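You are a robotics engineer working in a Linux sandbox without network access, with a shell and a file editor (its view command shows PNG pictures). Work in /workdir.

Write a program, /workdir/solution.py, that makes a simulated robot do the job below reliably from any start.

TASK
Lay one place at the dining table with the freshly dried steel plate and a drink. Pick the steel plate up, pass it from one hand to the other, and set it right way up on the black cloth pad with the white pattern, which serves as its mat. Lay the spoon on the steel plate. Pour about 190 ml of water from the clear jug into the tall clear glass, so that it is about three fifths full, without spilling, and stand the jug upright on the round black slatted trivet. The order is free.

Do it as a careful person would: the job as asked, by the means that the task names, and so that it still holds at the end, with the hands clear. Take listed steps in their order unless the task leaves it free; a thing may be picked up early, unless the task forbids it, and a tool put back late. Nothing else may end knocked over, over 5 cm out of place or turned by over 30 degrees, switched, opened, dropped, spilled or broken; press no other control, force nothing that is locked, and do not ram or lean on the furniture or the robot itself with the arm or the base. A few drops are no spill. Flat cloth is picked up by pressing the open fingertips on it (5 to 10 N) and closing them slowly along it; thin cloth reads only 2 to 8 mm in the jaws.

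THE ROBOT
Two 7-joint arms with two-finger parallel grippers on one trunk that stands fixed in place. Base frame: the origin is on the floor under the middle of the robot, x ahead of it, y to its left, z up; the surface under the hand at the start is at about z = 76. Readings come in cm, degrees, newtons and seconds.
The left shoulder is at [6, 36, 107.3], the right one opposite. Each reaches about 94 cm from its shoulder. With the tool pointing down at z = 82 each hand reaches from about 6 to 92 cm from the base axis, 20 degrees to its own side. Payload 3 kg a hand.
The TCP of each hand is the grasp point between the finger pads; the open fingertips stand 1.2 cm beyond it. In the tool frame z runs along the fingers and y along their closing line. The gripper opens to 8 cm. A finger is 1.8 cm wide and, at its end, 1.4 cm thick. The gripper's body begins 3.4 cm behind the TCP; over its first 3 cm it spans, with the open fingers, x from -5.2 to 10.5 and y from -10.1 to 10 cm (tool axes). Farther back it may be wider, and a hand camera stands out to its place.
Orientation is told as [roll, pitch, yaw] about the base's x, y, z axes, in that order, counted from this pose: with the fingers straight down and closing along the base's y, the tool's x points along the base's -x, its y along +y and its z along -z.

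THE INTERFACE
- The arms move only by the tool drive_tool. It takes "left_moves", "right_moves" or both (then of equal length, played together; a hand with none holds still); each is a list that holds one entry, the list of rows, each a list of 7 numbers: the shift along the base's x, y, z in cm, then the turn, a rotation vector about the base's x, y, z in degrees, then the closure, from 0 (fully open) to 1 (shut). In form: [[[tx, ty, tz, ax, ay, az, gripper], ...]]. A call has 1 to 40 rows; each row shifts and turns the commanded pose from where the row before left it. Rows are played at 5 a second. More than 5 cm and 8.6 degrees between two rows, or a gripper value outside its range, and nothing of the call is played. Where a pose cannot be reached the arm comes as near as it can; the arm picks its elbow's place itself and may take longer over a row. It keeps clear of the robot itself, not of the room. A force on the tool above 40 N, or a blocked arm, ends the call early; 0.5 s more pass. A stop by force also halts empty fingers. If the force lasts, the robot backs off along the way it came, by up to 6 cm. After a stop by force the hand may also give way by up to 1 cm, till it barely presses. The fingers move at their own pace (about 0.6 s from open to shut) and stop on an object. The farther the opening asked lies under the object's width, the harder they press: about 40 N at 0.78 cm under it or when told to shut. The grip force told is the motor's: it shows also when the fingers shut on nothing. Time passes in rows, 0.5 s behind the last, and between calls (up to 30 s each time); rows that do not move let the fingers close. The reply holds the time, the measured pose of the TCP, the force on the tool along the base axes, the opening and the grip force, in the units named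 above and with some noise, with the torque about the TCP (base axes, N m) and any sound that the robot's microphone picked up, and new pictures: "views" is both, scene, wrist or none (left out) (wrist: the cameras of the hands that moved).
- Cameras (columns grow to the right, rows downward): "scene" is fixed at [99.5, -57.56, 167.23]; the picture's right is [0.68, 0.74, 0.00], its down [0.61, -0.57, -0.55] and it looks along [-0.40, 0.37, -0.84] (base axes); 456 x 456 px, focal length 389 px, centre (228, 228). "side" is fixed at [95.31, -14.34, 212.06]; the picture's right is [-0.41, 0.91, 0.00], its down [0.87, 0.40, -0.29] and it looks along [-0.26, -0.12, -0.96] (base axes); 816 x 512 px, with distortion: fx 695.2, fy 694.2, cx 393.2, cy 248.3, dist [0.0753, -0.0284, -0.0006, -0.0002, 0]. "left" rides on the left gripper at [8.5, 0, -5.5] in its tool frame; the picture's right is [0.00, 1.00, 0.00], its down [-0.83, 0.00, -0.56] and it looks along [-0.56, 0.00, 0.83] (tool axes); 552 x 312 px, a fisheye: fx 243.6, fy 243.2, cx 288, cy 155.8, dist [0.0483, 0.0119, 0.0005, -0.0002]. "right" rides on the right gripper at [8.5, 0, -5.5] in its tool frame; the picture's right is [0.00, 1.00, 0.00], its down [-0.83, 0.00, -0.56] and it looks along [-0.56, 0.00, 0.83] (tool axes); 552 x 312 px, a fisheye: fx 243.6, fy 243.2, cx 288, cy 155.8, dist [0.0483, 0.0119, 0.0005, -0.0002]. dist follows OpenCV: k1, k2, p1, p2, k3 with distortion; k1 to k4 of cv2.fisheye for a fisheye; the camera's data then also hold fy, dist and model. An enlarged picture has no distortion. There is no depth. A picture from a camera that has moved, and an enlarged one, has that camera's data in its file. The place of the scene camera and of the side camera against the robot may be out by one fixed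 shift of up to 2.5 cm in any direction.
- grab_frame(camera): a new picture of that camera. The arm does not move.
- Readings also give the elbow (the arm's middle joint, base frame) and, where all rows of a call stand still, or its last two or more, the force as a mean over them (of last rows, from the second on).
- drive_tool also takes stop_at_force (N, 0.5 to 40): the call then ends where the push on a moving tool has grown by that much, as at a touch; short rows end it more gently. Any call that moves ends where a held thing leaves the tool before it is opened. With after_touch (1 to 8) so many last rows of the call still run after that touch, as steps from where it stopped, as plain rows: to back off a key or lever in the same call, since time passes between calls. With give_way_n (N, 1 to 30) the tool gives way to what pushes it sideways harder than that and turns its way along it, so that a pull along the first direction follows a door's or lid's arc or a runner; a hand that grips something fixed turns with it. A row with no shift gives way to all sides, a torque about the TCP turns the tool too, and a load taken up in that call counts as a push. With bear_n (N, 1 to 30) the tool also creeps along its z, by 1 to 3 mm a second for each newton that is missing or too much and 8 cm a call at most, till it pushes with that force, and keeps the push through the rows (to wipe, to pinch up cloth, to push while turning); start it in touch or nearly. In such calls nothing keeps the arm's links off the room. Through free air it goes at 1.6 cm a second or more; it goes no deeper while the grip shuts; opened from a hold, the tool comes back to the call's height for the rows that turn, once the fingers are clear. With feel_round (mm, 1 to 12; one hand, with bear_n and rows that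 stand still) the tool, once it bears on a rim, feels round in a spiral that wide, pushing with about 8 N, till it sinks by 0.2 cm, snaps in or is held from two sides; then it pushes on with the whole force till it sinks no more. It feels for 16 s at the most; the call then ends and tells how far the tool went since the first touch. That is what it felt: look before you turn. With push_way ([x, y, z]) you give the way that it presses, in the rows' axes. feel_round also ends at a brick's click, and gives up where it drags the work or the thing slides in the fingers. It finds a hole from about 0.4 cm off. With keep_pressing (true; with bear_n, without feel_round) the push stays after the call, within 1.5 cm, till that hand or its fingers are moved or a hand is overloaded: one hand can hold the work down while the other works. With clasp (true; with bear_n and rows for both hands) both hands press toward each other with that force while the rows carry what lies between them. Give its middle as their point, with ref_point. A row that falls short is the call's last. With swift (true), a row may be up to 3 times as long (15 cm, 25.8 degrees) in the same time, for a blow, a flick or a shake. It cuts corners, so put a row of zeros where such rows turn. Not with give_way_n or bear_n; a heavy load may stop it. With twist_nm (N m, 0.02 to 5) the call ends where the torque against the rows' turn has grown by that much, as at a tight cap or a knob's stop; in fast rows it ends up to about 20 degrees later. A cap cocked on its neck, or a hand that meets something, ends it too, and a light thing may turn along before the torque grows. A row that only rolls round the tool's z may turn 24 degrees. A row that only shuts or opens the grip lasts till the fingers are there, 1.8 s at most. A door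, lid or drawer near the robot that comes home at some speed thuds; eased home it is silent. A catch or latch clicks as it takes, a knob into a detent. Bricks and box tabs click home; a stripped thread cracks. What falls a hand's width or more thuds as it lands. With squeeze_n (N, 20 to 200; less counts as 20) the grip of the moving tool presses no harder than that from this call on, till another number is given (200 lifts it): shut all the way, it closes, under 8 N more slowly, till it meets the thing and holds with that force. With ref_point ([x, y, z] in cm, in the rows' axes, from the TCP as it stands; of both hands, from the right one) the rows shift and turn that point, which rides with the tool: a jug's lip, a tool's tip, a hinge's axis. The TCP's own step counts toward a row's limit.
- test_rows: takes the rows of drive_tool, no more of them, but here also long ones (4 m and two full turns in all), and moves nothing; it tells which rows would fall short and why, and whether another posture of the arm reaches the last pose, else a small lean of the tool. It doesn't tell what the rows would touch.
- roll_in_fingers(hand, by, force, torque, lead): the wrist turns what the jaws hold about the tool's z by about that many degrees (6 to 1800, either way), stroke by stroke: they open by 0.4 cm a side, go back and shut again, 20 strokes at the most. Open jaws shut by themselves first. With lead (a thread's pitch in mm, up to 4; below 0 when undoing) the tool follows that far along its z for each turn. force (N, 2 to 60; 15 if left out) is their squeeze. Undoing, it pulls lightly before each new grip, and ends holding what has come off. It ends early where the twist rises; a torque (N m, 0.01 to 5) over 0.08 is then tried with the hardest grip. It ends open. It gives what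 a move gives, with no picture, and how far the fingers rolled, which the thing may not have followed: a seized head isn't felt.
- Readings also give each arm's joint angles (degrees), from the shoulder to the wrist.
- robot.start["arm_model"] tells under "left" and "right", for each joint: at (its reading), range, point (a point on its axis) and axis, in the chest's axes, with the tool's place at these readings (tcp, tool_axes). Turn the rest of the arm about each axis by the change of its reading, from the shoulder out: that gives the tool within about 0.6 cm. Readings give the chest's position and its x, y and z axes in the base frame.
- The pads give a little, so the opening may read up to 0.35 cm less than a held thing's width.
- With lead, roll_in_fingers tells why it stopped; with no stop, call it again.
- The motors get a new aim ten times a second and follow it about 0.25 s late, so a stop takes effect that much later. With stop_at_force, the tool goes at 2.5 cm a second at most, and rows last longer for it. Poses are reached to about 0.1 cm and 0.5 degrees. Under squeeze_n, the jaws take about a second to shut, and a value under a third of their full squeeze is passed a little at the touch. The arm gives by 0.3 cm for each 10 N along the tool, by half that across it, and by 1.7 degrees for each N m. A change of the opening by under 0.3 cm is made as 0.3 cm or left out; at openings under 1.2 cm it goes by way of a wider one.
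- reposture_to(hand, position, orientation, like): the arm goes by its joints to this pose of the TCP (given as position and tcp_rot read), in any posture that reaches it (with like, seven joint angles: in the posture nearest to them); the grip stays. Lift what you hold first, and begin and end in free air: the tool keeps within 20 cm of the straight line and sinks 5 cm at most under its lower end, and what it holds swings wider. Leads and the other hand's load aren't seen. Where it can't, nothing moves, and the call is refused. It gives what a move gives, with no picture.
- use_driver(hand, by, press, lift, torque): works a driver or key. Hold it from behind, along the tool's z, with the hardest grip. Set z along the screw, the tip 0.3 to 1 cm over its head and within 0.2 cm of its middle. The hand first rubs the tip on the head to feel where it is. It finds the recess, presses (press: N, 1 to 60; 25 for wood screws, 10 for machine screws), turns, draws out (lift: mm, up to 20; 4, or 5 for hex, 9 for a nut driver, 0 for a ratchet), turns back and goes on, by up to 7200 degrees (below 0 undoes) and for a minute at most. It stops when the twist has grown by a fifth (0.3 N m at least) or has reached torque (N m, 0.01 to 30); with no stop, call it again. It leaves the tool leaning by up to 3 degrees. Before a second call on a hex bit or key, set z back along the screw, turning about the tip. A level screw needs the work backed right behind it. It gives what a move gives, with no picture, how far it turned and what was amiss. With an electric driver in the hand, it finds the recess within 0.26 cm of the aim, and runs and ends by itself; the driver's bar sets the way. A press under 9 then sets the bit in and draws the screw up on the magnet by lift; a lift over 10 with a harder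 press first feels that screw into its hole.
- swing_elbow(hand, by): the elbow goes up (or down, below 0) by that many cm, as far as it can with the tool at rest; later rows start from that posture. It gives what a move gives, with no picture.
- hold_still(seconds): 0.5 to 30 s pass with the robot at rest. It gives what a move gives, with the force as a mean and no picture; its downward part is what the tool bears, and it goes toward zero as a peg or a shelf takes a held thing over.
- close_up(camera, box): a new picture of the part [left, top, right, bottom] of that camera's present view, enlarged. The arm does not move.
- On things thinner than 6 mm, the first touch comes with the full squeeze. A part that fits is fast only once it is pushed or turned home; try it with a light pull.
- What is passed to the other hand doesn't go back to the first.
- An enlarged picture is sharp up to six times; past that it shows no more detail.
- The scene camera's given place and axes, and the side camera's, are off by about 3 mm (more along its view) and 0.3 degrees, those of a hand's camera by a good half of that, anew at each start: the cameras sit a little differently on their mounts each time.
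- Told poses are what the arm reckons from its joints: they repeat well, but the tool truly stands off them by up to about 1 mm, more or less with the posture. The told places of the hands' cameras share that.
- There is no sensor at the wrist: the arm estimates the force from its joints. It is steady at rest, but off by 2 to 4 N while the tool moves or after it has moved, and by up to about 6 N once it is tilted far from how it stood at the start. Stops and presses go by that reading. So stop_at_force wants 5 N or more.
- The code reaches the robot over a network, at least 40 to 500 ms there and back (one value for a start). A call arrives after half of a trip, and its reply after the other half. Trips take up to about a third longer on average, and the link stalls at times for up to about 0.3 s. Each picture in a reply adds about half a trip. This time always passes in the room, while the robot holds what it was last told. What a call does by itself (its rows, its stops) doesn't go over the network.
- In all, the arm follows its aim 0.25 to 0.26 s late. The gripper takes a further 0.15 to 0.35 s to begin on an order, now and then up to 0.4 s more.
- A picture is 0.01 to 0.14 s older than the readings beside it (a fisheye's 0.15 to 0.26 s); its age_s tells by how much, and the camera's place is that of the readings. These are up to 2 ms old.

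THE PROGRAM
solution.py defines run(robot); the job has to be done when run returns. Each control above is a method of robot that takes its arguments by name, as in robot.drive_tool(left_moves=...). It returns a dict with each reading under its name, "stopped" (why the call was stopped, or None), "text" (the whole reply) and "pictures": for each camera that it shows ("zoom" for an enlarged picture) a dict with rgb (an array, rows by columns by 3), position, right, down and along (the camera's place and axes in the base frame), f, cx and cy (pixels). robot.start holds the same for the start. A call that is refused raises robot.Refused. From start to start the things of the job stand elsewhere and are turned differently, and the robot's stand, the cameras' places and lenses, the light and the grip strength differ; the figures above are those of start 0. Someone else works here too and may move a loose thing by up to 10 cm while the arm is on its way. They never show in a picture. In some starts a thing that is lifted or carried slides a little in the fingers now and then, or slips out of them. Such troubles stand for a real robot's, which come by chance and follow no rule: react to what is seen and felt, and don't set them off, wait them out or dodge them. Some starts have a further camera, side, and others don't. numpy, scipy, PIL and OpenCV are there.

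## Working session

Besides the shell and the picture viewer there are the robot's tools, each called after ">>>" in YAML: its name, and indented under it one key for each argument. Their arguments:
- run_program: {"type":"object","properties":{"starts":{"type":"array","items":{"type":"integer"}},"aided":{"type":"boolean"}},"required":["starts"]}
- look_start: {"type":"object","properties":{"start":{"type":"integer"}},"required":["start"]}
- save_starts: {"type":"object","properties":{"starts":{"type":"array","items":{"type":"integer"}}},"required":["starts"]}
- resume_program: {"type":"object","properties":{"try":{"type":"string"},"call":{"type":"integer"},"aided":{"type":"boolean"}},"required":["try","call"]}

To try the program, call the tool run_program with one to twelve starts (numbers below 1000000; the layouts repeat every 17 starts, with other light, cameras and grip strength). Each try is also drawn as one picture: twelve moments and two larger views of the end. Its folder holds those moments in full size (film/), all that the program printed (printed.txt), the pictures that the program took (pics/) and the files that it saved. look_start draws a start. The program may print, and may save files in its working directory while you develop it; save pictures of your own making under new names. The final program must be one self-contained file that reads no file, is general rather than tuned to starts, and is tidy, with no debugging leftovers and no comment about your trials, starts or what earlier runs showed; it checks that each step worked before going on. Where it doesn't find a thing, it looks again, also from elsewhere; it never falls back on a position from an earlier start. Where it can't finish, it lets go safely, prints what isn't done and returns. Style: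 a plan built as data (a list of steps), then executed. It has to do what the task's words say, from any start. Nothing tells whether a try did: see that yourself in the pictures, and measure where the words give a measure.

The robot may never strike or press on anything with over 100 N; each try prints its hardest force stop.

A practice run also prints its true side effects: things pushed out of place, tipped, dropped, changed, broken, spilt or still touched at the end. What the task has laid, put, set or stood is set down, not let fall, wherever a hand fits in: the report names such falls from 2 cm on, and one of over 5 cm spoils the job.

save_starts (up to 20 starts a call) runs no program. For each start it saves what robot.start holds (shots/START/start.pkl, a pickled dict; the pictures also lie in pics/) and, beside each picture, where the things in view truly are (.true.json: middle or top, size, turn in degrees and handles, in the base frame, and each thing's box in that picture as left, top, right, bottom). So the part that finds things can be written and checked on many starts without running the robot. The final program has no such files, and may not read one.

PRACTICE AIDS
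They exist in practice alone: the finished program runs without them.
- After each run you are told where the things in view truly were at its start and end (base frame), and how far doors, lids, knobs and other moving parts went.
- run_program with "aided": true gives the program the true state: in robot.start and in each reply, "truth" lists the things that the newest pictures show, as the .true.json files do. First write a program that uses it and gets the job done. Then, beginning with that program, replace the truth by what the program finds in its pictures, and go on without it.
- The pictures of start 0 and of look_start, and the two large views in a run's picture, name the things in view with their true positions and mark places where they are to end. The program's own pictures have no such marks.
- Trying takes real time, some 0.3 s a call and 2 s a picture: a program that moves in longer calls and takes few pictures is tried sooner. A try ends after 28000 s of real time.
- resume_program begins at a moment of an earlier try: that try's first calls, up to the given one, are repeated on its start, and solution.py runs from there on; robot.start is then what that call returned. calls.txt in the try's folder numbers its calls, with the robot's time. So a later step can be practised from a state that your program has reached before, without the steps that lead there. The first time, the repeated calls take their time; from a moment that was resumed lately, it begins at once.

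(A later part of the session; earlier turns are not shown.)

```bash
cd /workdir; cat src/d_job.py
```

```text
# ------------------------------------------------- how the things are handled

def plate_grip(slant, depth, rise, flip):
    """Tool pose in the plate's frame at the rim on its +x side.

    slant: from the plate's axis; depth: of the rim between the fingers; rise: of the TCP toward the upper finger.
    """
    along, up = -X * sin(slant) - Z * cos(slant), Z * sin(slant) - X * cos(slant)
    return aimed(vec(11.5, 0, 2.5) + depth * along + rise * up, along, np.cross(flip * up, along))


def tipped(angle):
    """The plate tipped on its foot, with its +x side going up."""
    return turned_about(-6.9 * X, -Y * angle)


# Rows of (tip, slant, depth, rise). The first hand pinches the plate's wall and works it deep into the fingers;
# the second holds the flat rim and lets it ease out between the pads, as the palm would meet the table otherwise.
PLATE_PINCH = [(0, 8, 1.0, 1.1), (4, 19, 1.2, 0.6), (9, 37, 1.6, -0.25), (14, 44, 1.8, -0.75)]
PLATE_HELD = (46, 2.5, 1.55)
PLATE_TAKEN = (84, 1.0, 0.0)
PLATE_EASED = [(18, 110, 1.0, 0.1), (13, 75, 1.0, 0.25), (8, 64, 1.0, 0.4), (4, 53, 1.0, 0.6)]
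PLATE_BALLS = np.c_[np.vstack([circle(10.3, 1.9, 18), circle(6.0, 1.2, 10), circle(0, 1.2, 1)]), np.full(29, 1.2)]

SPOON_GRIPS = np.array([(along, aside, 1.3) for along in (-0.2, -1.7, 1.8, -3.2) for aside in (0, 0.5, -0.5)])     # the best first
SPOON_FINGERS = np.array([(0, 1.9, 0, 0.8), (0, -1.9, 0, 0.8)])
SPOON_BALLS = np.array([(x, 0, 1, 1.5) for x in (-7, -2, 3, 7)])
SPOON_ON_PLATE = pose((-2.0, 0, 1.2), turn(Y * 7.5))     # its bowl on the plate's floor, its handle on the rim

SPOUT = vec(-6.35, 0, 21.0)                              # the jug's +x points to its handle
HANDLE_BALLS = np.array([(7.5, 0, 8, 1.5), (9.6, 0, 11.5, 1.5), (10.0, 0, 15, 1.5)])
JUG_BALLS = np.vstack([[(0, 0, 6, 6.0), (0, 0, 11, 5.7), (0, 0, 16, 5.2)], HANDLE_BALLS,
                       np.c_[np.vstack([circle(4.6, 1.0, 8), circle(4.6, 20.0, 8)]), np.ones(16)]])
JUG_SAG = turned_about((7, 0, 14), (0, -3.5, 2.5))       # as it settles on the fingers
CARRY_HEIGHT = 18.0                                      # of the jug's foot, over the glass's rim
WATER = 190.0                                            # ml
FLOW = 30.0                                              # ml that leave the jug for each further degree


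def jug_grip(side):
    """Tool pose in the jug's frame: both fingers stand in the handle's loop, to be spread against it."""
    return aimed(vec(7.0, 0, 12.8), side * Y * cos(8) - X * sin(8), X)


# Tool poses in the jug's frame from which it is turned on the spot, by the top of its handle; the slanted one reaches farthest.
JUG_PINCHES = [aimed(vec(7.6, 0, 18.5), -Z, X), aimed(vec(7.6, 0, 18.5), -Z, -X), aimed(vec(8.0, 0, 18.8), X * sin(15) - Z * cos(15), X)]


def pouring(glass, azimuth, tilt):
    """The jug's frame with its spout over the glass, tilted that far, its handle to that side."""
    height = np.interp(tilt, [0, 30, 45, 55, 65, 72], [21 + CARRY_HEIGHT, 25.0, 19.5, 16.5, 15.3, 15.0])
    spout = glass[:3, 3] + 1.6 * heading(azimuth) + Z * height
    return standing(spout, azimuth) @ pose(axes=turn(-Y * tilt)) @ pose(-SPOUT)


# ------------------------------------------------------- the robot at the table

Option = namedtuple('Option', 'merit arm tag route joints')
Held = namedtuple('Held', 'name frame balls')            # the thing's frame and balls in the tool frame
Grasp = namedtuple('Grasp', 'narrowest widest loose back')   # openings that mean a hold; closure and way back to let go
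GRASPS = {'plate': Grasp(0.08, 1.2, 0.4, 6), 'spoon': Grasp(0.15, 1.6, 0.65, 3), 'jug': Grasp(5.3, 7.5, 0.75, 4)}
Support = namedtuple('Support', 'name height within')    # what a thing is to end on, how high, and how near to its middle
SUPPORTS = {'plate': Support('pad', 1.85, 4.0), 'spoon': Support('plate', 3.0, 6.0), 'jug': Support('trivet', 1.8, 3.0)}
FLAT = ('plate', 'pad', 'trivet')
REST = {'left': vec(40, 30, 120), 'right': vec(34, -54, 120)}
SURVEYS = [[('right', (50, -42), 8), ('left', (50, -2), 8), ('right', (82, -42), 16), ('left', (80, -8), 22)],
           [('right', (68, -58), 12), ('left', (62, 16), 10), ('right', (90, -22), 26), ('left', (60, -22), 24)]]


def merit_of(option):
    return option.merit


class Robot:
    """Both arms, what they know of the table, and the ways to look and to move among the things on it."""

    def __init__(self, robot):
        self.link = Link(robot)
        self.arms = {side: Arm(self.link, side) for side in ('right', 'left')}
        self.things, self.guesses = {}, {}       # frames of the things on the table
        self.homes = {}                          # where the held things were taken from
        self.held, self.busy = {}, {}            # for each side: what the hand holds, and what its fingers are at
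        self.last_way, self.failed_ways = None, Counter()
        self.table, self.heaps = np.ones(MAP_X.shape, bool), np.full((2, 2, 2), 99.0)

    def other(self, arm):
        return self.arms['left' if arm.side == 'right' else 'right']

    def place(self, name):
        return self.things[name][:3, 3]

    def hold(self, arm, name, frame, balls):
        self.held[arm.side] = Held(name, frame, placed(frame, balls))
        if name in self.things:
            self.homes[name] = self.things.pop(name)

    def grips(self, arm):
        grasp = GRASPS[self.busy[arm.side]]
        return grasp.narrowest < arm.width < grasp.widest

    def check_holds(self):
        for side, held in self.held.items():
            if not self.grips(self.arms[side]):
                raise Trouble(f'the {held.name} has left the {side} hand')

    def lies_on_support(self, name, frame=None, beyond=0.0):
        support, frame = SUPPORTS.get(name), self.things.get(name) if frame is None else frame
        return (support is not None and frame is not None and support.name in self.things
                and gap(frame[:3, 3], self.place(support.name)) < support.within + beyond)

    def settled(self, name, frame):
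        """The frame upright, at the height of what the thing stands on there."""
        height = SUPPORTS[name].height if self.lies_on_support(name, frame, 2.5) else 0
        return standing((*frame[:2, 3], TABLE + height), bearing(frame[:3, 1]) - 90)

    def let_go(self, arm, closure=None):
        """Loosen the fingers, draw them out and go up."""
        grasp, held = GRASPS[self.busy.pop(arm.side)], self.held.pop(arm.side, None)
        if held and not any(other.name == held.name for other in self.held.values()):
            self.things[held.name] = self.settled(held.name, arm.aim @ held.frame)
        arm.grip(closure or grasp.loose)
        arm.move(backed(arm.aim, grasp.back), speed=1)
        self.rise(arm)
        arm.grip(0)

    # choosing among ways

    def posts(self, skip=()):
        posts = []
        for name, frame in {**self.guesses, **self.things}.items():
            if name not in skip and name != 'spoon':
                posts.append((*frame[:2, 3], SHAPES[name].size, frame[2, 3] + SHAPES[name].top))
                if name == 'jug':
                    posts.append((*(frame[:2, 3] + 8.5 * frame[:2, 0]), 2.8, frame[2, 3] + 20))
        return posts

    def taken_by(self, arm):
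        held = self.held.get(arm.side)
        return np.vstack([arm.balls(), placed(arm.aim, held.balls) if held else NOTHING])

    def room(self, hand, links, skip, avoid, gone=()):
        """The least free room of each route's hand and forearm; the hand may touch the things in `skip`."""
        both = np.concatenate([hand, links], 2)
        return np.min([room_to_posts(hand, self.posts([*skip, *gone])), room_to_posts(links, self.posts(gone)) - 1,
                       room_to_heaps(both, self.heaps), room_to_balls(both, avoid) - 1,
                       (links[..., 2] - links[..., 3]).min((1, 2)) - TABLE - 1], 0)

    def options(self, arm, routes, way='swing', start=None, anchor=0, skip=(), load=None, avoid=None, gone=()):
        """Rank routes, given as {tag: (cost, key poses)}, by joint slack and free room; best first.

        way: how the arm gets from the start (joints) to the first key: it is 'there' already, or goes
        by a 'swing' (empty) or 'straight', and then takes a posture that suits the key `anchor`.
        """
        if not routes:
            return []
        tags, start = list(routes), arm.joints if start is None else start
        costs, keys = np.array([routes[tag][0] for tag in tags], float), np.array([routes[tag][1] for tag in tags])
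        if load is None:
            load = self.held[arm.side].balls if arm.side in self.held else NOTHING
        body = np.vstack([HAND, load])
        avoid = self.taken_by(self.other(arm)) if avoid is None else avoid
        if way == 'there':
            numbers, joints = np.arange(len(tags)), np.tile(start, (len(tags), 1))
        else:
            numbers, joints = arm.postures(keys[:, anchor], start, way == 'straight')
            if not len(numbers):
                return []
            joints = arm.track(joints, keys[numbers, anchor::-1])[0][:, -1]
        at_keys, poses, links, slack = arm.track(joints, keys[numbers])
        first = 2 if way == 'there' else 0      # where the hand is, it may be near to something
        hand = placed(poses[:, first:], body)
        room = self.room(hand, links[:, first:], skip, avoid, gone)
        if way == 'swing':
            poses, links = arm.swing(joints)
            swung = placed(poses, HAND)
            lowest = (swung[..., 2] - swung[..., 3]).min((1, 2)) - TABLE
            room = np.min([room, self.room(swung, links, (), avoid) - 2.5, lowest - 8], 0)
        if way == 'straight':
            _, poses, links, on_the_way = arm.guide(start, joints, 8)
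            room = np.minimum(room, self.room(placed(poses, body), links, skip, avoid, gone))
            slack = np.minimum(slack, on_the_way)
        if way != 'there':
            slack = np.minimum(slack, arm.slack(joints))
        merit = np.minimum(slack, 20) / 4 + 2 * np.minimum(room, 3.5) - costs[numbers] - 0.25 * np.abs(joints - start).sum(1)
        return [Option(merit[i], arm, tags[numbers[i]], keys[numbers[i]], at_keys[i])
                for i in np.argsort(-merit) if slack[i] > 3 and room[i] > 0.6]

    def ranked(self, options, what):
        """The options, best first; those that have led to trouble come later."""
        return sorted(options, key=lambda o: 2.5 * self.failed_ways[what, o.arm.side, o.tag] - o.merit)

    def choose(self, options, what):
        if not options:
            raise Trouble(f'there is no free way to {what}')
        option = self.ranked(options, what)[0]
        self.last_way = what, option.arm.side, option.tag
        return option

    def swing_in(self, options, what):
        """Go to the start of the best option that the robot accepts and can follow to its end."""
        for option in self.ranked(options, what)[:5]:
            arm = self.choose([option], what).arm
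            if arm.swing_to(option.route[0], option.joints[0]) and (len(option.route) == 1 or arm.reaches(*option.route[1:])):
                return option
            if self.link.reply['stopped']:
                break
        raise Trouble(f'there is no free way to {what}')

    def rise(self, arm, height=HIGH - 5):
        if arm.aim[2, 3] < height:
            arm.move(at_height(arm.aim, height), speed=1.5 if arm.side in self.held else 3.0)

    def rest(self, arm):
        """Take an empty hand up and out of the way."""
        if gap(arm.aim[:3, 3], REST[arm.side]) > 3:
            goal = {0: (0, [pose(REST[arm.side], FINGERS_DOWN)])}
            if not self.options(arm, goal):
                self.rise(arm, HIGH)
            self.swing_in(self.options(arm, goal), f'rest the {arm.side} hand')

    # looking

    def views_of(self, arm, target, radius, slants=(12, 22, 32, 42, 52), height=119.0):
        """Options for a hand camera to look down on a target with nothing in between."""
        routes, blocking = {}, self.taken_by(self.other(arm))
        for offset in (0, -35, 35, -70, 70):
            for slant in slants:
                distance = max(height - target[2], 26) / cos(slant)
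                goal = arm.looking(target, bearing(target - arm.shoulder) + offset, slant, distance)
                shares = np.linspace(0.15, 0.8, 6)[:, None]
                sight = np.c_[(goal @ arm.mount)[:3, 3] * (1 - shares) + target * shares, radius * shares]
                hidden = max(0, -room_to_balls(sight[None], blocking)[0])
                routes[offset, slant] = (slant / 8 + abs(offset) / 50 + 2 * hidden, [goal])
        return self.options(arm, routes)

    def snap(self, arm, points, margin=2.0):
        """An enlarged picture of these points from a hand camera."""
        self.link.wait()
        points = np.vstack([points + shift for shift in margin * np.r_[np.eye(3), -np.eye(3)]])
        pixels = arm.camera.project(points, arm.measured @ arm.mount)
        limit = arm.camera.size
        low = np.clip(pixels.min(0), (limit[0] / 2 - 190, 0), (limit[0] / 2 + 130, limit[1] - 60))
        high = np.clip(pixels.max(0), low + 60, (limit[0] / 2 + 190, limit[1]))
        return self.link.close_up(arm.side, [*low, *high])

    def free_for(self, name):
        """Where a thing can be, given where the others are."""
        allowed = self.table.copy()
        for other, frame in self.things.items():
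            if other != name and other != 'spoon' and {name, other} not in ({'plate', 'pad'}, {'jug', 'trivet'}):
                allowed &= ~around(frame[:3, 3], 0.8 * SHAPES[other].size)
        return allowed

    def seen(self, name, arm, near, within=4.0):
        """Measure a thing from where the camera is now; its frame, or None."""
        shape, middle = SHAPES[name], near[:3, 3]
        view = self.snap(arm, middle + circle(shape.size + min(within, 6), shape.level, 12), 0)
        match, frame = measure(name, view, near, around(middle, within) & self.free_for(name))
        return frame if match > shape.sure else None

    def confirm(self, name, arm, edges=None):
        """Last look before a grasp, from wherever the camera is: the thing has to be where it was."""
        shape, frame = SHAPES[name], self.things[name]
        lean = 2.0 if frame[2, 2] < cos(3) else 0
        spread = (0.3, 0.3, lean / 10, lean, lean, 2.0 if shape.turns > 1 and edges is None else 0)
        edges = shape.edges if edges is None else edges
        frame, (match,) = refine(edges, frame, [self.snap(arm, carry(frame, edges[:, 0]))], spread, (0.3, 0.12))
        if match < 0.65 * shape.sure or gap(frame[:3, 3], self.place(name)) > 1.5:
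            raise Trouble(f'the {name} is not where it was')
        return frame

    def look(self, name, near, arms, within=12.0):
        target = near[:3, 3] + Z * SHAPES[name].level
        options = [option for arm in arms for option in self.views_of(arm, target, SHAPES[name].size)]
        arm = self.swing_in(options, f'look at the {name}').arm
        return self.seen(name, arm, near, within), arm

    def survey(self, stations, arms):
        """Overview pictures of the table from high up."""
        views = []
        for side, spot, slant in stations:
            for arm in sorted(arms, key=lambda a: a.side != side):
                target = vec(*spot, TABLE)
                routes = {more: (more, [arm.looking(target, 0, slant + more, 54 / cos(slant + more))]) for more in (0, 8, 16, 24)}
                try:
                    self.swing_in(self.options(arm, routes), 'survey the table')
                except Trouble:
                    continue
                self.link.wait()
                views.append(self.link.picture(arm.side))
                break
        return views

    def find(self, name, arms=None, views=None):
        """Measure a thing anew; where it is not as last seen, search the table, then from elsewhere."""
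        arms = arms or [arm for side, arm in self.arms.items() if side not in self.held]
        last = self.things.pop(name, None)
        tries = [] if last is None else [last]
        searches = ([views] if views else []) + [None] * len(SURVEYS)
        while tries or searches:
            if not tries:
                pictures = searches.pop(0) or self.survey(SURVEYS[-1 - len(searches)], arms)
                tries = [frame for _, frame in candidates(name, pictures, self.free_for(name))] if pictures else []
                continue
            self.guesses[name] = near = self.settled(name, tries.pop(0))
            try:
                frame, arm = self.look(name, near, arms)
                if frame is not None and gap(frame[:3, 3], near[:3, 3]) > 4:
                    frame, arm = self.look(name, self.settled(name, frame), [arm], 4.0)
            except Trouble:
                continue
            if frame is not None:
                self.things[name] = frame
                del self.guesses[name]
                return frame
            self.failed_ways[self.last_way] += 1
        self.guesses.pop(name, None)
        if last is not None:
            self.things[name] = last
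        raise Trouble(f'the {name} was not found')

    def find_if_in_view(self, name, arm):
        """The same with the one free hand, if that can get a view of the thing."""
        if self.views_of(arm, self.place(name) + Z * SHAPES[name].level, SHAPES[name].size):
            self.find(name, [arm])

    def check_still_there(self, name, arm):
        """A last look at a support, if the free hand can get one; what is held over it may hide it."""
        options = self.views_of(arm, self.place(name) + Z * SHAPES[name].level, SHAPES[name].size)
        frame = self.look(name, self.things[name], [arm])[0] if options else None
        if frame is not None and gap(frame[:3, 3], self.place(name)) > 1.5:
            self.things[name] = frame
            raise Trouble(f'the {name} has been moved')

    def seen_in_hand(self, arm, cameras, spread, pivot, droops=(0,)):
        """Measure how the held thing sits in the hand, where it may have drooped about the pivot; False where it does not show."""
        held = self.held[arm.side]
        shape = SHAPES[held.name]
        starts = [held.frame @ turned_about(pivot, -Y * droop) for droop in droops]
        views = [self.snap(camera, carry(arm.aim @ starts, shape.edges[:, 0]).reshape(-1, 3)) for camera in cameras]
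        frame, matches = max((refine(shape.edges, arm.measured @ start, views, spread, (0.6, 0.3, 0.12), pivot) for start in starts),
                             key=lambda result: sum(result[1]))
        if max(matches) < 0.7 * shape.sure:
            return False
        frame = inverse(arm.measured) @ frame
        self.held[arm.side] = Held(held.name, frame, placed(frame @ inverse(held.frame), held.balls))
        return True

    def tool_for(self, arm, frame):
        """Where the tool has to be for the held thing to be there."""
        return frame @ inverse(self.held[arm.side].frame)
```

```bash
cd /workdir; sed -n 1,290p src/e_steps.py
```

```text
# ----------------------------------------------------------------- the steps

class Job(Robot):
    """The steps of the job. Each checks its own result and raises Trouble where that is amiss."""

    def __init__(self, robot):
        super().__init__(robot)
        self.giver, self.taker = self.arms['right'], self.arms['left']
        self.worker = None          # the hand that took the last thing
        self.lookouts = {}          # for each side: from where its camera can watch the glass
        self.poured, self.tilted = 0.0, 0.0      # the water in the glass, and how far the jug was tilted for it
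        self.done = set()           # the plan's results that do not show in the things' places

    @property
    def facts(self):
        facts = self.done | ({f'{held.name} held' for held in self.held.values()} or {'hands free'})
        for name, earlier, fact in PLACINGS:
            if earlier in facts and self.lies_on_support(name):
                facts.add(fact)
        return facts

    def recover(self):
        """After trouble: a hand that has lost its hold lets go, the jug is held upright, and both hands go up."""
        self.failed_ways[self.last_way] += 1
        self.link.wait()
        for side, arm in self.arms.items():
            arm.aim = arm.measured
            if side in self.busy and not (side in self.held and self.grips(arm)):
                self.let_go(arm)
            elif self.busy.get(side) == 'jug':
                jug = self.settled('jug', arm.aim @ self.held[side].frame)
                arm.move(self.tool_for(arm, at_height(jug, TABLE + CARRY_HEIGHT)), speed=1, spin=2)
        for arm in self.arms.values():
            self.rise(arm)

    def find_things(self):
        for arm in self.arms.values():
            arm.grip(0)
        views = self.survey(SURVEYS[0], list(self.arms.values()))
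        if not views:
            raise Trouble('the table could not be surveyed')
        self.table, self.heaps = table_top(views)
        for name in SHAPES:
            self.things[name] = candidates(name, views, self.free_for(name), 1)[0][1]
        self.rest(self.arms['left'])
        for name in ('jug', 'glass', 'trivet', 'pad'):
            self.find(name, views=views)

    # the plate

    def leaning(self, plate):
        """A plate that lies partly on the pad leans from there down to the table."""
        if not 4.5 < gap(plate[:3, 3], self.place('pad')) < 14:
            return plate
        uphill = bearing(self.place('pad') - plate[:3, 3])
        return standing((*plate[:2, 3], TABLE), uphill) @ tipped(10) @ standing((0, 0, 0), -uphill)

    def pinch_route(self, plate, azimuth, flip):
        frame = plate @ standing((0, 0, 0), azimuth)
        keys = [shifted(frame @ tipped(tip) @ plate_grip(*grip, flip), Z * 0.3) for tip, *grip in PLATE_PINCH]
        return [shifted(keys[0], Z * 30), shifted(keys[0], Z * 9), *keys, shifted(keys[-1], Z * 5)]

    def pick_plate(self):
        arm = self.worker = self.taker if 'plate passed' in self.facts else self.giver
        self.rest(self.other(arm))
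        plate = self.things['plate'] = self.leaning(self.find('plate', [arm]))
        wanted = -100 if arm.side == 'right' else 100
        routes = {}
        for azimuth, flip in product(range(0, 360, 20), (1, -1)):
            if plate[2, :3] @ heading(azimuth) > -0.04:      # under the low side of a leaning plate there is no room for a finger
                route = self.pinch_route(plate, azimuth, flip)
                offer = standing(plate[:3, 3] + Z * 25, wanted) @ plate_grip(*PLATE_HELD, flip)
                routes[azimuth, flip] = (abs(wrap(azimuth - wanted)) / 30, route + [at_height(route[-1], offer[2, 3]), offer])
        arm.grip(0.2)
        option = self.swing_in(self.options(arm, routes, anchor=2, skip=['plate']), 'the plate')
        azimuth, flip = option.tag
        arm.go(option.route[1])
        plate = between(plate, self.confirm('plate', arm), 0.5)
        _, over, pinch, *working, lifted = self.pinch_route(plate, azimuth, flip)
        self.busy[arm.side] = 'plate'
        arm.go(over, pinch, speed=0.5, stop_at_force=9)
        if not 1.2 < arm.grip(1, squeeze=20) < 3.8:
            raise Trouble('the fingers missed the wall of the plate')
        for key in working:
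            # The jaws close as the plate slides in, which the robot may take for a loss.
            if arm.move(key, speed=0.4, spin=2):
                arm.go(key, speed=0.4, spin=2)
        arm.grip(1)
        self.hold(arm, 'plate', inverse(plate_grip(*PLATE_HELD, flip)), PLATE_BALLS)
        arm.go(lifted, speed=1)
        self.check_plate(arm, [arm])

    def check_plate(self, arm, cameras):
        self.check_holds()
        self.seen_in_hand(arm, cameras, (0.5, 0.6, 0.25, 1.0, 2.5, 0), (9.5, 0, 1.2), range(-20, 31, 10))

    def plate_goal(self):
        """The middle of the pad, or as near to it as leaves room to the glass and the jug."""
        goal = self.place('pad') + Z * SUPPORTS['plate'].height
        for name in ('glass', 'jug'):
            if name in self.things:
                lack = SHAPES['plate'].size + SHAPES[name].size + 1.0 - gap(goal, self.place(name))
                goal = goal + np.clip(lack, 0, 3) * heading(bearing(goal - self.place(name)))
        return goal

    def ease_route(self, middle, azimuth, grip):
        """The tool's way to set the plate down from this grip (its pose in the plate's frame)."""
        slant, flip = np.degrees(np.arccos(-grip[2, 2])), np.sign(grip[2, 1])
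        tips, grips = zip(*[(tip, plate_grip(min(slant, most), depth, rise, flip)) for tip, most, depth, rise in PLATE_EASED])
        keys = [standing(middle - Z * 0.35, azimuth) @ tipped(tip) @ grip @ inverse(grips[0]) @ eased for tip, eased in zip(tips, grips)]
        return [shifted(keys[0], Z * 15), *keys, backed(keys[-1], 6), shifted(backed(keys[-1], 6), Z * 22)]

    def pass_plate(self):
        giver, taker = self.giver, self.taker
        pad, offers = self.place('pad'), {}
        outward = heading(bearing((giver.aim @ self.held[giver.side].frame)[:3, 0]))
        for back, ahead, height, azimuth in product((0, 4), (3, 10), (20, 27), (-130, -110, -90, -70)):
            offer = self.tool_for(giver, standing(pad + vec(ahead, 0, height), azimuth) @ tipped(-8))
            drawn = shifted(giver.aim, back * outward + Z)
            offers[back, ahead, height, azimuth] = (back / 4 + height / 7 + abs(azimuth + 100) / 20,
                                                    [giver.aim, drawn, at_height(drawn, offer[2, 3]), offer])
        for offer in self.options(giver, offers, 'there')[:12]:
            standing_by = placed(offer.route[-1], HAND)
            plate = offer.route[-1] @ self.held[giver.side].frame
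            if self.options(taker, self.take_routes(plate), anchor=3, skip=['pad'], avoid=standing_by):
                break
        else:
            raise Trouble('there is no free way to pass the plate')
        giver.go(*offer.route[1:], speed=2, spin=4, eased=True)
        self.check_plate(giver, [giver])
        taker.grip(0.3)
        plate = giver.aim @ self.held[giver.side].frame
        option = self.swing_in(self.options(taker, self.take_routes(plate), anchor=3, skip=['pad'], avoid=giver.balls()), 'take the plate')
        side, flip, _ = option.tag
        self.check_plate(giver, [giver, taker])
        plate = giver.aim @ self.held[giver.side].frame
        grip = plate @ standing((0, 0, 0), side) @ plate_grip(*PLATE_TAKEN, flip)
        if np.linalg.norm(grip[:3, 3] - option.route[2][:3, 3]) > 3:
            raise Trouble('the plate has moved in the fingers')
        taker.go(backed(grip, 6))
        self.busy[taker.side] = 'plate'
        taker.go(grip, speed=1, stop_at_force=8)
        taker.grip(1)
        if not self.grips(taker):
            raise Trouble('the second hand missed the rim')
        self.worker = taker
        self.hold(taker, 'plate', inverse(plate_grip(*PLATE_TAKEN, flip)), PLATE_BALLS)
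        self.let_go(giver)

    def take_routes(self, plate):
        routes = {}
        for side in (150, 180, 210):
            for flip in (1, -1):
                grip = plate @ standing((0, 0, 0), side) @ plate_grip(*PLATE_TAKEN, flip)
                for azimuth in (60, 90, 120):
                    down = self.ease_route(self.plate_goal(), azimuth, plate_grip(*PLATE_TAKEN, flip))[:5]
                    routes[side, flip, azimuth] = (abs(side - 180) / 30, [shifted(backed(grip, 10), Z * 9), backed(grip, 6), grip, *down])
        return routes

    def lower_plate(self, *middles):
        """Set the plate down at the first of these places that is in reach."""
        arm = self.worker
        grip = inverse(self.held[arm.side].frame)
        routes = {(n, azimuth): (10 * n, [arm.aim, *self.ease_route(middle, azimuth, grip)])
                  for n, middle in enumerate(middles) for azimuth in range(0, 360, 15)}
        option = self.choose(self.options(arm, routes, 'there', skip=['pad'], load=NOTHING), 'set the plate down')
        _, over, touch, *easing, _, _ = option.route
        arm.go(over, speed=2, spin=4, eased=True)
        arm.go(shifted(touch, Z * 3), speed=1.5)
        arm.move(touch, speed=0.5, stop_at_force=12)
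        arm.grip(1, squeeze=20)
        arm.move(*easing, speed=0.4, spin=2, stop_at_force=20)
        self.let_go(arm)
        self.things['plate'] = standing(middles[option.tag[0]])
        self.rest(arm)

    def set_plate(self):
        watcher = self.other(self.worker)
        self.rise(self.worker, TABLE + 21)
        self.find_if_in_view('pad', watcher)
        self.check_plate(self.worker, [watcher, self.worker])
        self.lower_plate(self.plate_goal())
        self.find('plate')

    def put_plate_back(self):
        self.rest(self.other(self.worker))
        self.lower_plate(self.homes['plate'][:3, 3], self.plate_goal())

    # the spoon

    def spoon_route(self, spoon, way):
        room = room_to_posts(placed(spoon @ pose(SPOON_GRIPS), SPOON_FINGERS), self.posts(['pad']))
        grip = spoon @ aimed(SPOON_GRIPS[np.argmax(np.minimum(room, 0.3))], -Z, way * X)
        return [shifted(grip, Z * 28), shifted(grip, Z * 18), grip, shifted(grip, Z * 18)]

    def lay_route(self, place, frame):
        goal = place @ inverse(frame)
        return [shifted(goal, Z * 16), goal, shifted(goal, Z * 25)]

    def spoon_places(self, step):
        return {azimuth: standing(self.place('plate'), azimuth) @ SPOON_ON_PLATE for azimuth in range(0, 360, step)}

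    def pick_spoon(self):
        spoon = self.find('spoon')
        routes = {}
        for way in (1, -1):
            route = self.spoon_route(spoon, way)
            for azimuth, place in self.spoon_places(30).items():
                routes[way, azimuth] = (1 - way, route + self.lay_route(place, inverse(route[2]) @ spoon))
        options = [option for arm in self.arms.values()
                   for option in self.options(arm, routes, anchor=2, skip=FLAT, avoid=NOTHING)]
        if not options:
            raise Trouble('there is no free way to the spoon')
        arm = self.worker = max(options, key=merit_of).arm
        self.rest(self.other(arm))
        arm.grip(0.7)
        option = self.swing_in(self.options(arm, routes, anchor=2, skip=FLAT), 'the spoon')
        arm.go(option.route[1])
        spoon = self.seen('spoon', arm, spoon, 2.0)
        if spoon is None:
            raise Trouble('the spoon is not where it was')
        if np.dot(spoon[:3, 0], self.things['spoon'][:3, 0]) < 0.9:
            raise Trouble('the spoon has been turned')
        _, over, grip, lifted = self.spoon_route(spoon, option.tag[0])
        self.busy[arm.side] = 'spoon'
        arm.go(over, shifted(grip, Z * 2.5), speed=2)
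        if arm.move(grip, speed=0.4, stop_at_force=7):
            arm.move(shifted(arm.aim, Z * 0.1))
        for slope in (0, 9, 18):      # the end of its handle may lie on something
            if slope:
                arm.grip(0.7)
                arm.go(shifted(arm.aim, Z * 1.2), speed=0.5)
            arm.grip(1)
            if self.grips(arm):
                break
        else:
            raise Trouble('the fingers missed the spoon')
        self.hold(arm, 'spoon', inverse(grip) @ spoon @ turned_about(SPOON_GRIPS[0], Y * slope), SPOON_BALLS)
        arm.go(shifted(arm.aim, Z * 3), speed=1)
        arm.go(lifted, speed=2)

    def lower_spoon(self, places):
        arm, held = self.worker, self.held[self.worker.side]
        self.rest(self.other(arm))
        routes = {tag: (0, [arm.aim, *self.lay_route(place, held.frame)]) for tag, place in places.items()}
        _, over, goal, _ = self.choose(self.options(arm, routes, 'there', skip=FLAT), 'lay the spoon').route
        arm.go(over, eased=True)
        arm.go(shifted(goal, Z * 2.5), speed=2)
        arm.move(shifted(goal, -Z * 0.8), speed=0.25, stop_at_force=6)
        laid = arm.aim @ held.frame
        self.let_go(arm)
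        self.things['spoon'] = laid

    def lay_spoon(self):
        self.find_if_in_view('plate', self.other(self.worker))
        if not self.lies_on_support('plate'):
            raise Trouble('the plate is off the pad')
        self.lower_spoon(self.spoon_places(15))
        self.check_spoon(self.worker)

    def put_spoon_back(self):
        self.lower_spoon({0: self.homes['spoon']})

    def check_spoon(self, arm):
        view = self.snap(arm, carry(self.things['spoon'], circle(10, 0, 12)))
        _, (match,) = refine(SHAPES['spoon'].edges, self.things['spoon'], [view], (0.6, 0.5, 0.2, 0, 1.5, 4), (0.5, 0.25, 0.1))
        if match < 0.2:
            self.find('spoon')

    # the jug

    def watch_options(self, arm):
        """Options for a hand camera to see the glass from the side, best against the bare table."""
        glass, posts, routes = self.place('glass'), self.posts(['glass', 'jug']), {}
        for azimuth in range(0, 360, 20):
            behind = np.c_[glass + heading(azimuth) * vec(4, 9, 14)[:, None], np.full(3, 3.0)][None]
            clutter = np.clip(-min(room_to_posts(behind, posts)[0], room_to_heaps(behind, self.heaps)[0]), 0, 2)
            for slant, distance in ((48, 36), (60, 36), (48, 50), (60, 50), (68, 62)):
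                for roll in (0, -60, 60):
                    goal = arm.looking(glass + Z * 9, azimuth, slant, distance, roll)
                    if np.linalg.norm(goal[:3, 3] - arm.shoulder) < 92:
                        routes[azimuth, slant, distance, roll] = (clutter + distance / 15 + abs(slant - 57) / 10, [goal])
        return self.options(arm, routes, avoid=NOTHING)

    def swept(self, option, grip):
        """The balls of the arm and the jug at each key of the option."""
        return option.arm.body(option.joints, placed(inverse(grip), JUG_BALLS))

    def lookouts_for(self, option, grip):
        """Those of the other hand's places that keep out of the way of this pouring and see the glass all through it."""
```

```bash
cd /workdir; sed -n 290,560p src/e_steps.py
```

```text
        """Those of the other hand's places that keep out of the way of this pouring and see the glass all through it."""
        watcher, swept = self.other(option.arm), self.swept(option, grip)
        lookouts = self.lookouts[watcher.side]
        if not lookouts:
            return []
        shares = np.linspace(0.1, 0.85, 12)[:, None]
        cameras = np.array([(lookout.route[0] @ watcher.mount)[None, :3, 3] for lookout in lookouts])
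        sights = cameras * (1 - shares) + (self.place('glass') + Z * 6) * shares
        clear = room_to_balls(np.dstack([sights, np.tile(1 + 4 * shares, (len(sights), 1, 1))]), swept[3:].reshape(-1, 4))
        room = room_to_balls(watcher.body(np.array([lookout.joints[0] for lookout in lookouts])), swept.reshape(-1, 4))
        return sorted([lookout._replace(merit=lookout.merit + min(clear[i], 4) / 2 + min(room[i], 8) / 2)
                       for i, lookout in enumerate(lookouts) if clear[i] > 0.5 and room[i] > 4], key=merit_of, reverse=True)

    def pour_options(self, arm, grip, start):
        routes = {azimuth: (0, [pouring(self.things['glass'], azimuth, tilt) @ grip for tilt in (0, 30, 45, 55, 65, 78, 92)])
                  for azimuth in range(0, 360, 10)}
        options = self.options(arm, routes, 'straight', start, 3, ['glass'], placed(inverse(grip), JUG_BALLS), NOTHING, ['jug'])
        watched = [(option, self.lookouts_for(option, grip)) for option in {o.tag: o for o in options[::-1]}.values()]
        return sorted([option._replace(merit=option.merit + lookouts[0].merit + min(len(lookouts), 20) / 4 - 17)
                       for option, lookouts in watched if lookouts],
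                      key=merit_of, reverse=True)

    def standing_options(self, arm, grip, start, places):
        """Options to stand the jug down at one of these frames, or to take it from there."""
        routes = {}
        for tag, (cost, frame) in places.items():
            tool = frame @ grip
            clear = backed(tool, GRASPS['jug'].back + 1)
            routes[tag] = (cost, [shifted(tool, Z * (TABLE + CARRY_HEIGHT - frame[2, 3])), tool, clear, shifted(clear, Z * 20)])
        return self.options(arm, routes, 'straight', start, 1, ['trivet'], NOTHING, NOTHING, ['jug'])

    def trivet_options(self, arm, grip, start):
        middle = self.place('trivet') + Z * SHAPES['trivet'].top
        options = self.standing_options(arm, grip, start, {yaw: (0, standing(middle, yaw)) for yaw in range(0, 360, 5)})
        if options and options[0].merit > 6:
            return options
        beside = {(yaw, way): (3, standing(middle + 1.8 * heading(way), yaw)) for yaw in range(0, 360, 8) for way in (100, 180, 260)}
        return sorted(options + self.standing_options(arm, grip, start, beside), key=merit_of, reverse=True)

    def turn_options(self, jug, angles=range(-240, 241, 15)):
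        options = []
        for pinch, cost in zip(JUG_PINCHES, (0, 2, 2)):
            routes = {}
            for by in angles:
                keys = [jug @ standing((0, 0, 0), by * share) @ pinch for share in np.linspace(0, 1, 9)]
                routes[by] = (abs(by) / 60 + cost, [backed(keys[0], 16), *keys, backed(keys[-1], 14)])
            for arm in self.arms.values():
                options += self.options(arm, routes, anchor=5, skip=['jug'], load=placed(inverse(pinch), HANDLE_BALLS))
        return sorted(options, key=merit_of, reverse=True)

    def turn_plans(self):
        """The ways to turn the jug, in no, one or two goes, as {angles: cost}."""
        jug, plans = self.things['jug'], {0: ((), 0)}
        options = self.turn_options(jug)
        for option in options:
            plans.setdefault(option.tag % 360, ((option.tag,), 9 - option.merit / 2))
        for first in {extreme([0] + [option.tag for option in options]) for extreme in (min, max)} - {0}:
            for option in self.turn_options(jug @ standing((0, 0, 0), first)):
                plans.setdefault((first + option.tag) % 360, ((first, option.tag), 16 - option.merit / 2))
        return dict(plans.values())

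    def grip_options(self, plans):
        """Options to take the jug after one of these turn plans, ranked also by the work that is left."""
        routes, options = {}, []
        for turns, cost in plans.items():
            for side in (1, -1):
                grip = self.things['jug'] @ standing((0, 0, 0), sum(turns)) @ jug_grip(side)
                lifted = shifted(grip, Z * (TABLE + CARRY_HEIGHT - self.place('jug')[2]))
                for back, height in ((7, 24), (11, 14)):
                    routes[turns, side, height] = (cost, [shifted(backed(grip, back), Z * height), backed(grip, 7), grip, lifted])
        for arm in self.arms.values():
            picks = self.options(arm, routes, anchor=2, skip=['jug'])
            # Upright, the jug cannot be carried from one bend of the wrist to the other: try the best of each kind.
            for option in {(not o.tag[0], o.tag[1], np.sign(o.joints[2][4])): o for o in picks[::-1]}.values():
                merit, joints = option.merit, option.joints[-1]
                works = [self.pour_options, self.trivet_options]['glass filled' in self.facts:]
                for work, weight in zip(works, (2, 1)):
                    ways = work(arm, inverse(JUG_SAG) @ jug_grip(option.tag[1]), joints)
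                    if not ways:
                        break
                    merit, joints = merit + weight * (ways[0].merit + 15), ways[0].joints[0]
                options.append(option._replace(merit=merit))
        return options

    def pick_jug(self):
        for name in ('glass', 'trivet', 'jug'):
            self.find(name)
        for arm in self.arms.values():
            self.rest(arm)
        self.lookouts = {side: self.watch_options(arm) for side, arm in self.arms.items()}
        options = self.grip_options(self.turn_plans())
        for by in self.choose(options, "the jug's handle").tag[0]:
            self.turn_jug(by)
            options = self.grip_options({(): 0})
        self.take_jug([option for option in options if not option.tag[0]])

    def turn_jug(self, by):
        options = self.turn_options(self.things['jug'], [by]) or self.turn_options(self.things['jug'], [by - 10 * np.sign(by)])
        option = self.swing_in(options, 'turn the jug')
        arm, pinch = option.arm, option.route[1]
        arm.grip(0.35)
        self.confirm('jug', arm)
        self.busy[arm.side] = 'jug'
        arm.go(pinch, speed=0.5, stop_at_force=8)
        if not 1.6 < arm.grip(1) < 2.8:
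            raise Trouble('the fingers missed the handle')
        jug, grip = self.things['jug'], inverse(self.things['jug']) @ pinch
        arm.go(*[jug @ standing((0, 0, 0), angle) @ grip for angle in np.linspace(0, option.tag, abs(option.tag) // 3 + 1)[1:]])
        self.things['jug'] = arm.aim @ inverse(grip)
        self.let_go(arm, 0.35)
        self.find('jug')
        for arm in self.arms.values():
            self.rest(arm)

    def take_jug(self, options):
        option = self.swing_in(options, "the jug's handle")
        arm = self.worker = option.arm
        _, before, grip, lifted = option.route
        arm.grip(0.75)
        self.confirm('jug', arm)
        self.busy[arm.side] = 'jug'
        arm.go(before, speed=0.5, stop_at_force=10)
        self.confirm('jug', arm, jug_handle())
        arm.go(grip, speed=0.5, stop_at_force=10)
        arm.grip(0)
        if not self.grips(arm):
            raise Trouble('the fingers are not in the handle')
        self.hold(arm, 'jug', inverse(jug_grip(option.tag[1])) @ JUG_SAG, JUG_BALLS)
        arm.go(shifted(grip, Z * 3), speed=0.5)
        arm.go(lifted, speed=1.5, eased=True)

    def way_for(self, work, what, *places):
        """The best option for work with the jug as it is held."""
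        return self.choose(work(self.worker, inverse(self.held[self.worker.side].frame), None, *places), what)

    def lower_jug(self, option):
        arm, goal = option.arm, option.route[1]
        arm.go(shifted(goal, Z * 3), speed=0.5, stop_at_force=10)
        self.link.wait()
        bearing_it = arm.force[2]
        arm.go(shifted(goal, Z * 0.3), speed=0.3)
        for _ in range(6):
            self.link.wait()
            if arm.force[2] > bearing_it + 8:
                break
            arm.go(shifted(arm.aim, -Z * 0.3), speed=0.3)
        self.let_go(arm)
        self.rest(arm)

    def carry_jug(self, option):
        self.rest(self.other(option.arm))
        option.arm.guide_to(option.route[0], option.joints[0])

    def pour(self):
        arm, watcher = self.worker, self.other(self.worker)
        self.find_if_in_view('glass', watcher)
        self.rest(watcher)
        self.lookouts[watcher.side] = self.watch_options(watcher)
        option, grip = self.way_for(self.pour_options, 'pour'), inverse(self.held[arm.side].frame)
        self.carry_jug(option)
        routes = {lookout.tag: (-lookout.merit, lookout.route) for lookout in self.lookouts_for(option, grip)}
        self.swing_in(self.options(watcher, routes, avoid=self.swept(option, grip).reshape(-1, 4)), 'watch the glass')
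        seen = self.confirm('glass', watcher)
        glass = between(self.things['glass'], seen, 0.3)

        def tilt_to(*tilts, **options):
            arm.go(*[self.tool_for(arm, pouring(glass, option.tag, tilt)) for tilt in tilts], **options)

        def snap_glass():
            return self.snap(watcher, carry(seen, np.vstack([circle(3.4, 0, 8), circle(3.4, 12.5, 8)])))

        def read_water(more):
            """Where the level does not show once the water runs, it is reckoned from the tilt."""
            level = water_in(seen, snap_glass(), empty, self.poured - 30, self.poured + 1.5 * FLOW * more + 40)
            self.poured = level if level is not None else self.poured + FLOW * more * (self.poured >= 30)

        tilt_to(30, 45, speed=1.2, spin=2.5)
        if not self.seen_in_hand(arm, [watcher], (0.4, 0.4, 0.4, 1.0, 1.5, 1.5), (7, 0, 14)):
            raise Trouble('the jug has moved in the fingers')
        self.confirm('glass', watcher)
        empty, tilt = snap_glass(), 45.0
        try:
            while self.poured < WATER - 6 and tilt < 92:
                running = self.poured >= 10 and tilt > self.tilted - 2.5
                tilt += np.clip((WATER - self.poured) / (1.5 * FLOW), 0.25, 2.0) if running else 2.5
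                tilt_to(tilt, speed=0.4, spin=0.4)
                if tilt > self.tilted:
                    self.link.wait(2.5 if running else 1.0)
                    read_water(min(tilt - self.tilted, 2.5))
                    self.tilted = tilt
        finally:
            tilt_to(*[back for back in (72, 65, 55, 45) if back <= tilt], speed=1.5, spin=3)
            read_water(0)
            tilt_to(30, 0, speed=1.5, spin=3)
        self.rest(watcher)
        if self.poured < WATER - 20:
            raise Trouble(f'there are only {self.poured:.0f} ml in the glass')

    def stand_jug(self):
        watcher = self.other(self.worker)
        self.find_if_in_view('trivet', watcher)
        option = self.way_for(self.trivet_options, 'the trivet')
        self.carry_jug(option)
        self.check_still_there('trivet', watcher)
        self.rest(watcher)
        self.lower_jug(option)
        self.find('jug')

    def put_jug_back(self):
        places = {by: (abs(by) / 10, self.homes['jug'] @ standing((0, 0, 0), by)) for by in range(-30, 31, 10)}
        option = self.way_for(self.standing_options, 'put the jug back', places)
        self.carry_jug(option)
        self.lower_jug(option)

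    def inspect(self):
        plate, arm = self.look('plate', self.things['plate'], list(self.arms.values()), 1.5)
        self.check_spoon(arm)
        if plate is None:
            self.find('plate')


# ------------------------------------------------------------------ the plan

# (thing, what comes before, what holds once it is seen on its support)
PLACINGS = [('plate', 'plate passed', 'plate on its mat'), ('spoon', 'plate on its mat', 'spoon on the plate'),
            ('jug', 'glass filled', 'jug on the trivet')]
GOALS = ['plate passed', 'plate on its mat', 'spoon on the plate', 'glass filled', 'jug on the trivet']

# The first step is done that has tries left and all that it needs, and whose aim does not hold yet.
# Its tries are counted anew after a step that gives what it needs.
Step = namedtuple('Step', 'action needs gives aim tries')
PLAN = [
    Step(Job.find_things, [], 'things found', 'things found', 3),
    Step(Job.pick_plate, ['things found', 'hands free'], 'plate held', 'plate on its mat', 6),
    Step(Job.pass_plate, ['plate held'], 'plate passed', 'plate passed', 4),
    Step(Job.set_plate, ['plate held', 'plate passed'], None, 'plate on its mat', 3),
    Step(Job.put_plate_back, ['plate held'], None, 'hands free', 2),
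    Step(Job.pick_spoon, ['plate on its mat', 'hands free'], 'spoon held', 'spoon on the plate', 6),
    Step(Job.lay_spoon, ['plate on its mat', 'spoon held'], None, 'spoon on the plate', 3),
    Step(Job.put_spoon_back, ['spoon held'], None, 'hands free', 2),
    Step(Job.pick_jug, ['things found', 'hands free'], 'jug held', 'jug on the trivet', 6),
    Step(Job.pour, ['jug held'], 'glass filled', 'glass filled', 3),
    Step(Job.stand_jug, ['jug held', 'glass filled'], None, 'jug on the trivet', 3),
    Step(Job.put_jug_back, ['jug held'], None, 'hands free', 2),
    Step(Job.inspect, GOALS, 'inspected', 'inspected', 1),
]


def run(robot):
    job, tried = Job(robot), Counter()
    while True:
        facts = job.facts
        due = [step for step in PLAN if facts.issuperset(step.needs) and step.aim not in facts and tried[step.action] < step.tries]
        if not due:
            break
        step = due[0]
        tried[step.action] += 1
        for later in PLAN:
            if step.gives in later.needs:
                tried[later.action] = 0
        try:
            job.check_holds()
            step.action(job)
            if step.gives == step.aim:
                job.done.add(step.aim)
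        except (Trouble, robot.Refused) as trouble:
            print(f'{step.action.__name__}: {trouble}')
            job.recover()
    missing = [goal for goal in GOALS + ['hands free'] if goal not in facts]
    print('Not done: ' + ', '.join(missing) if missing else f'The place is laid, with {job.poured:.0f} ml in the glass.')
```

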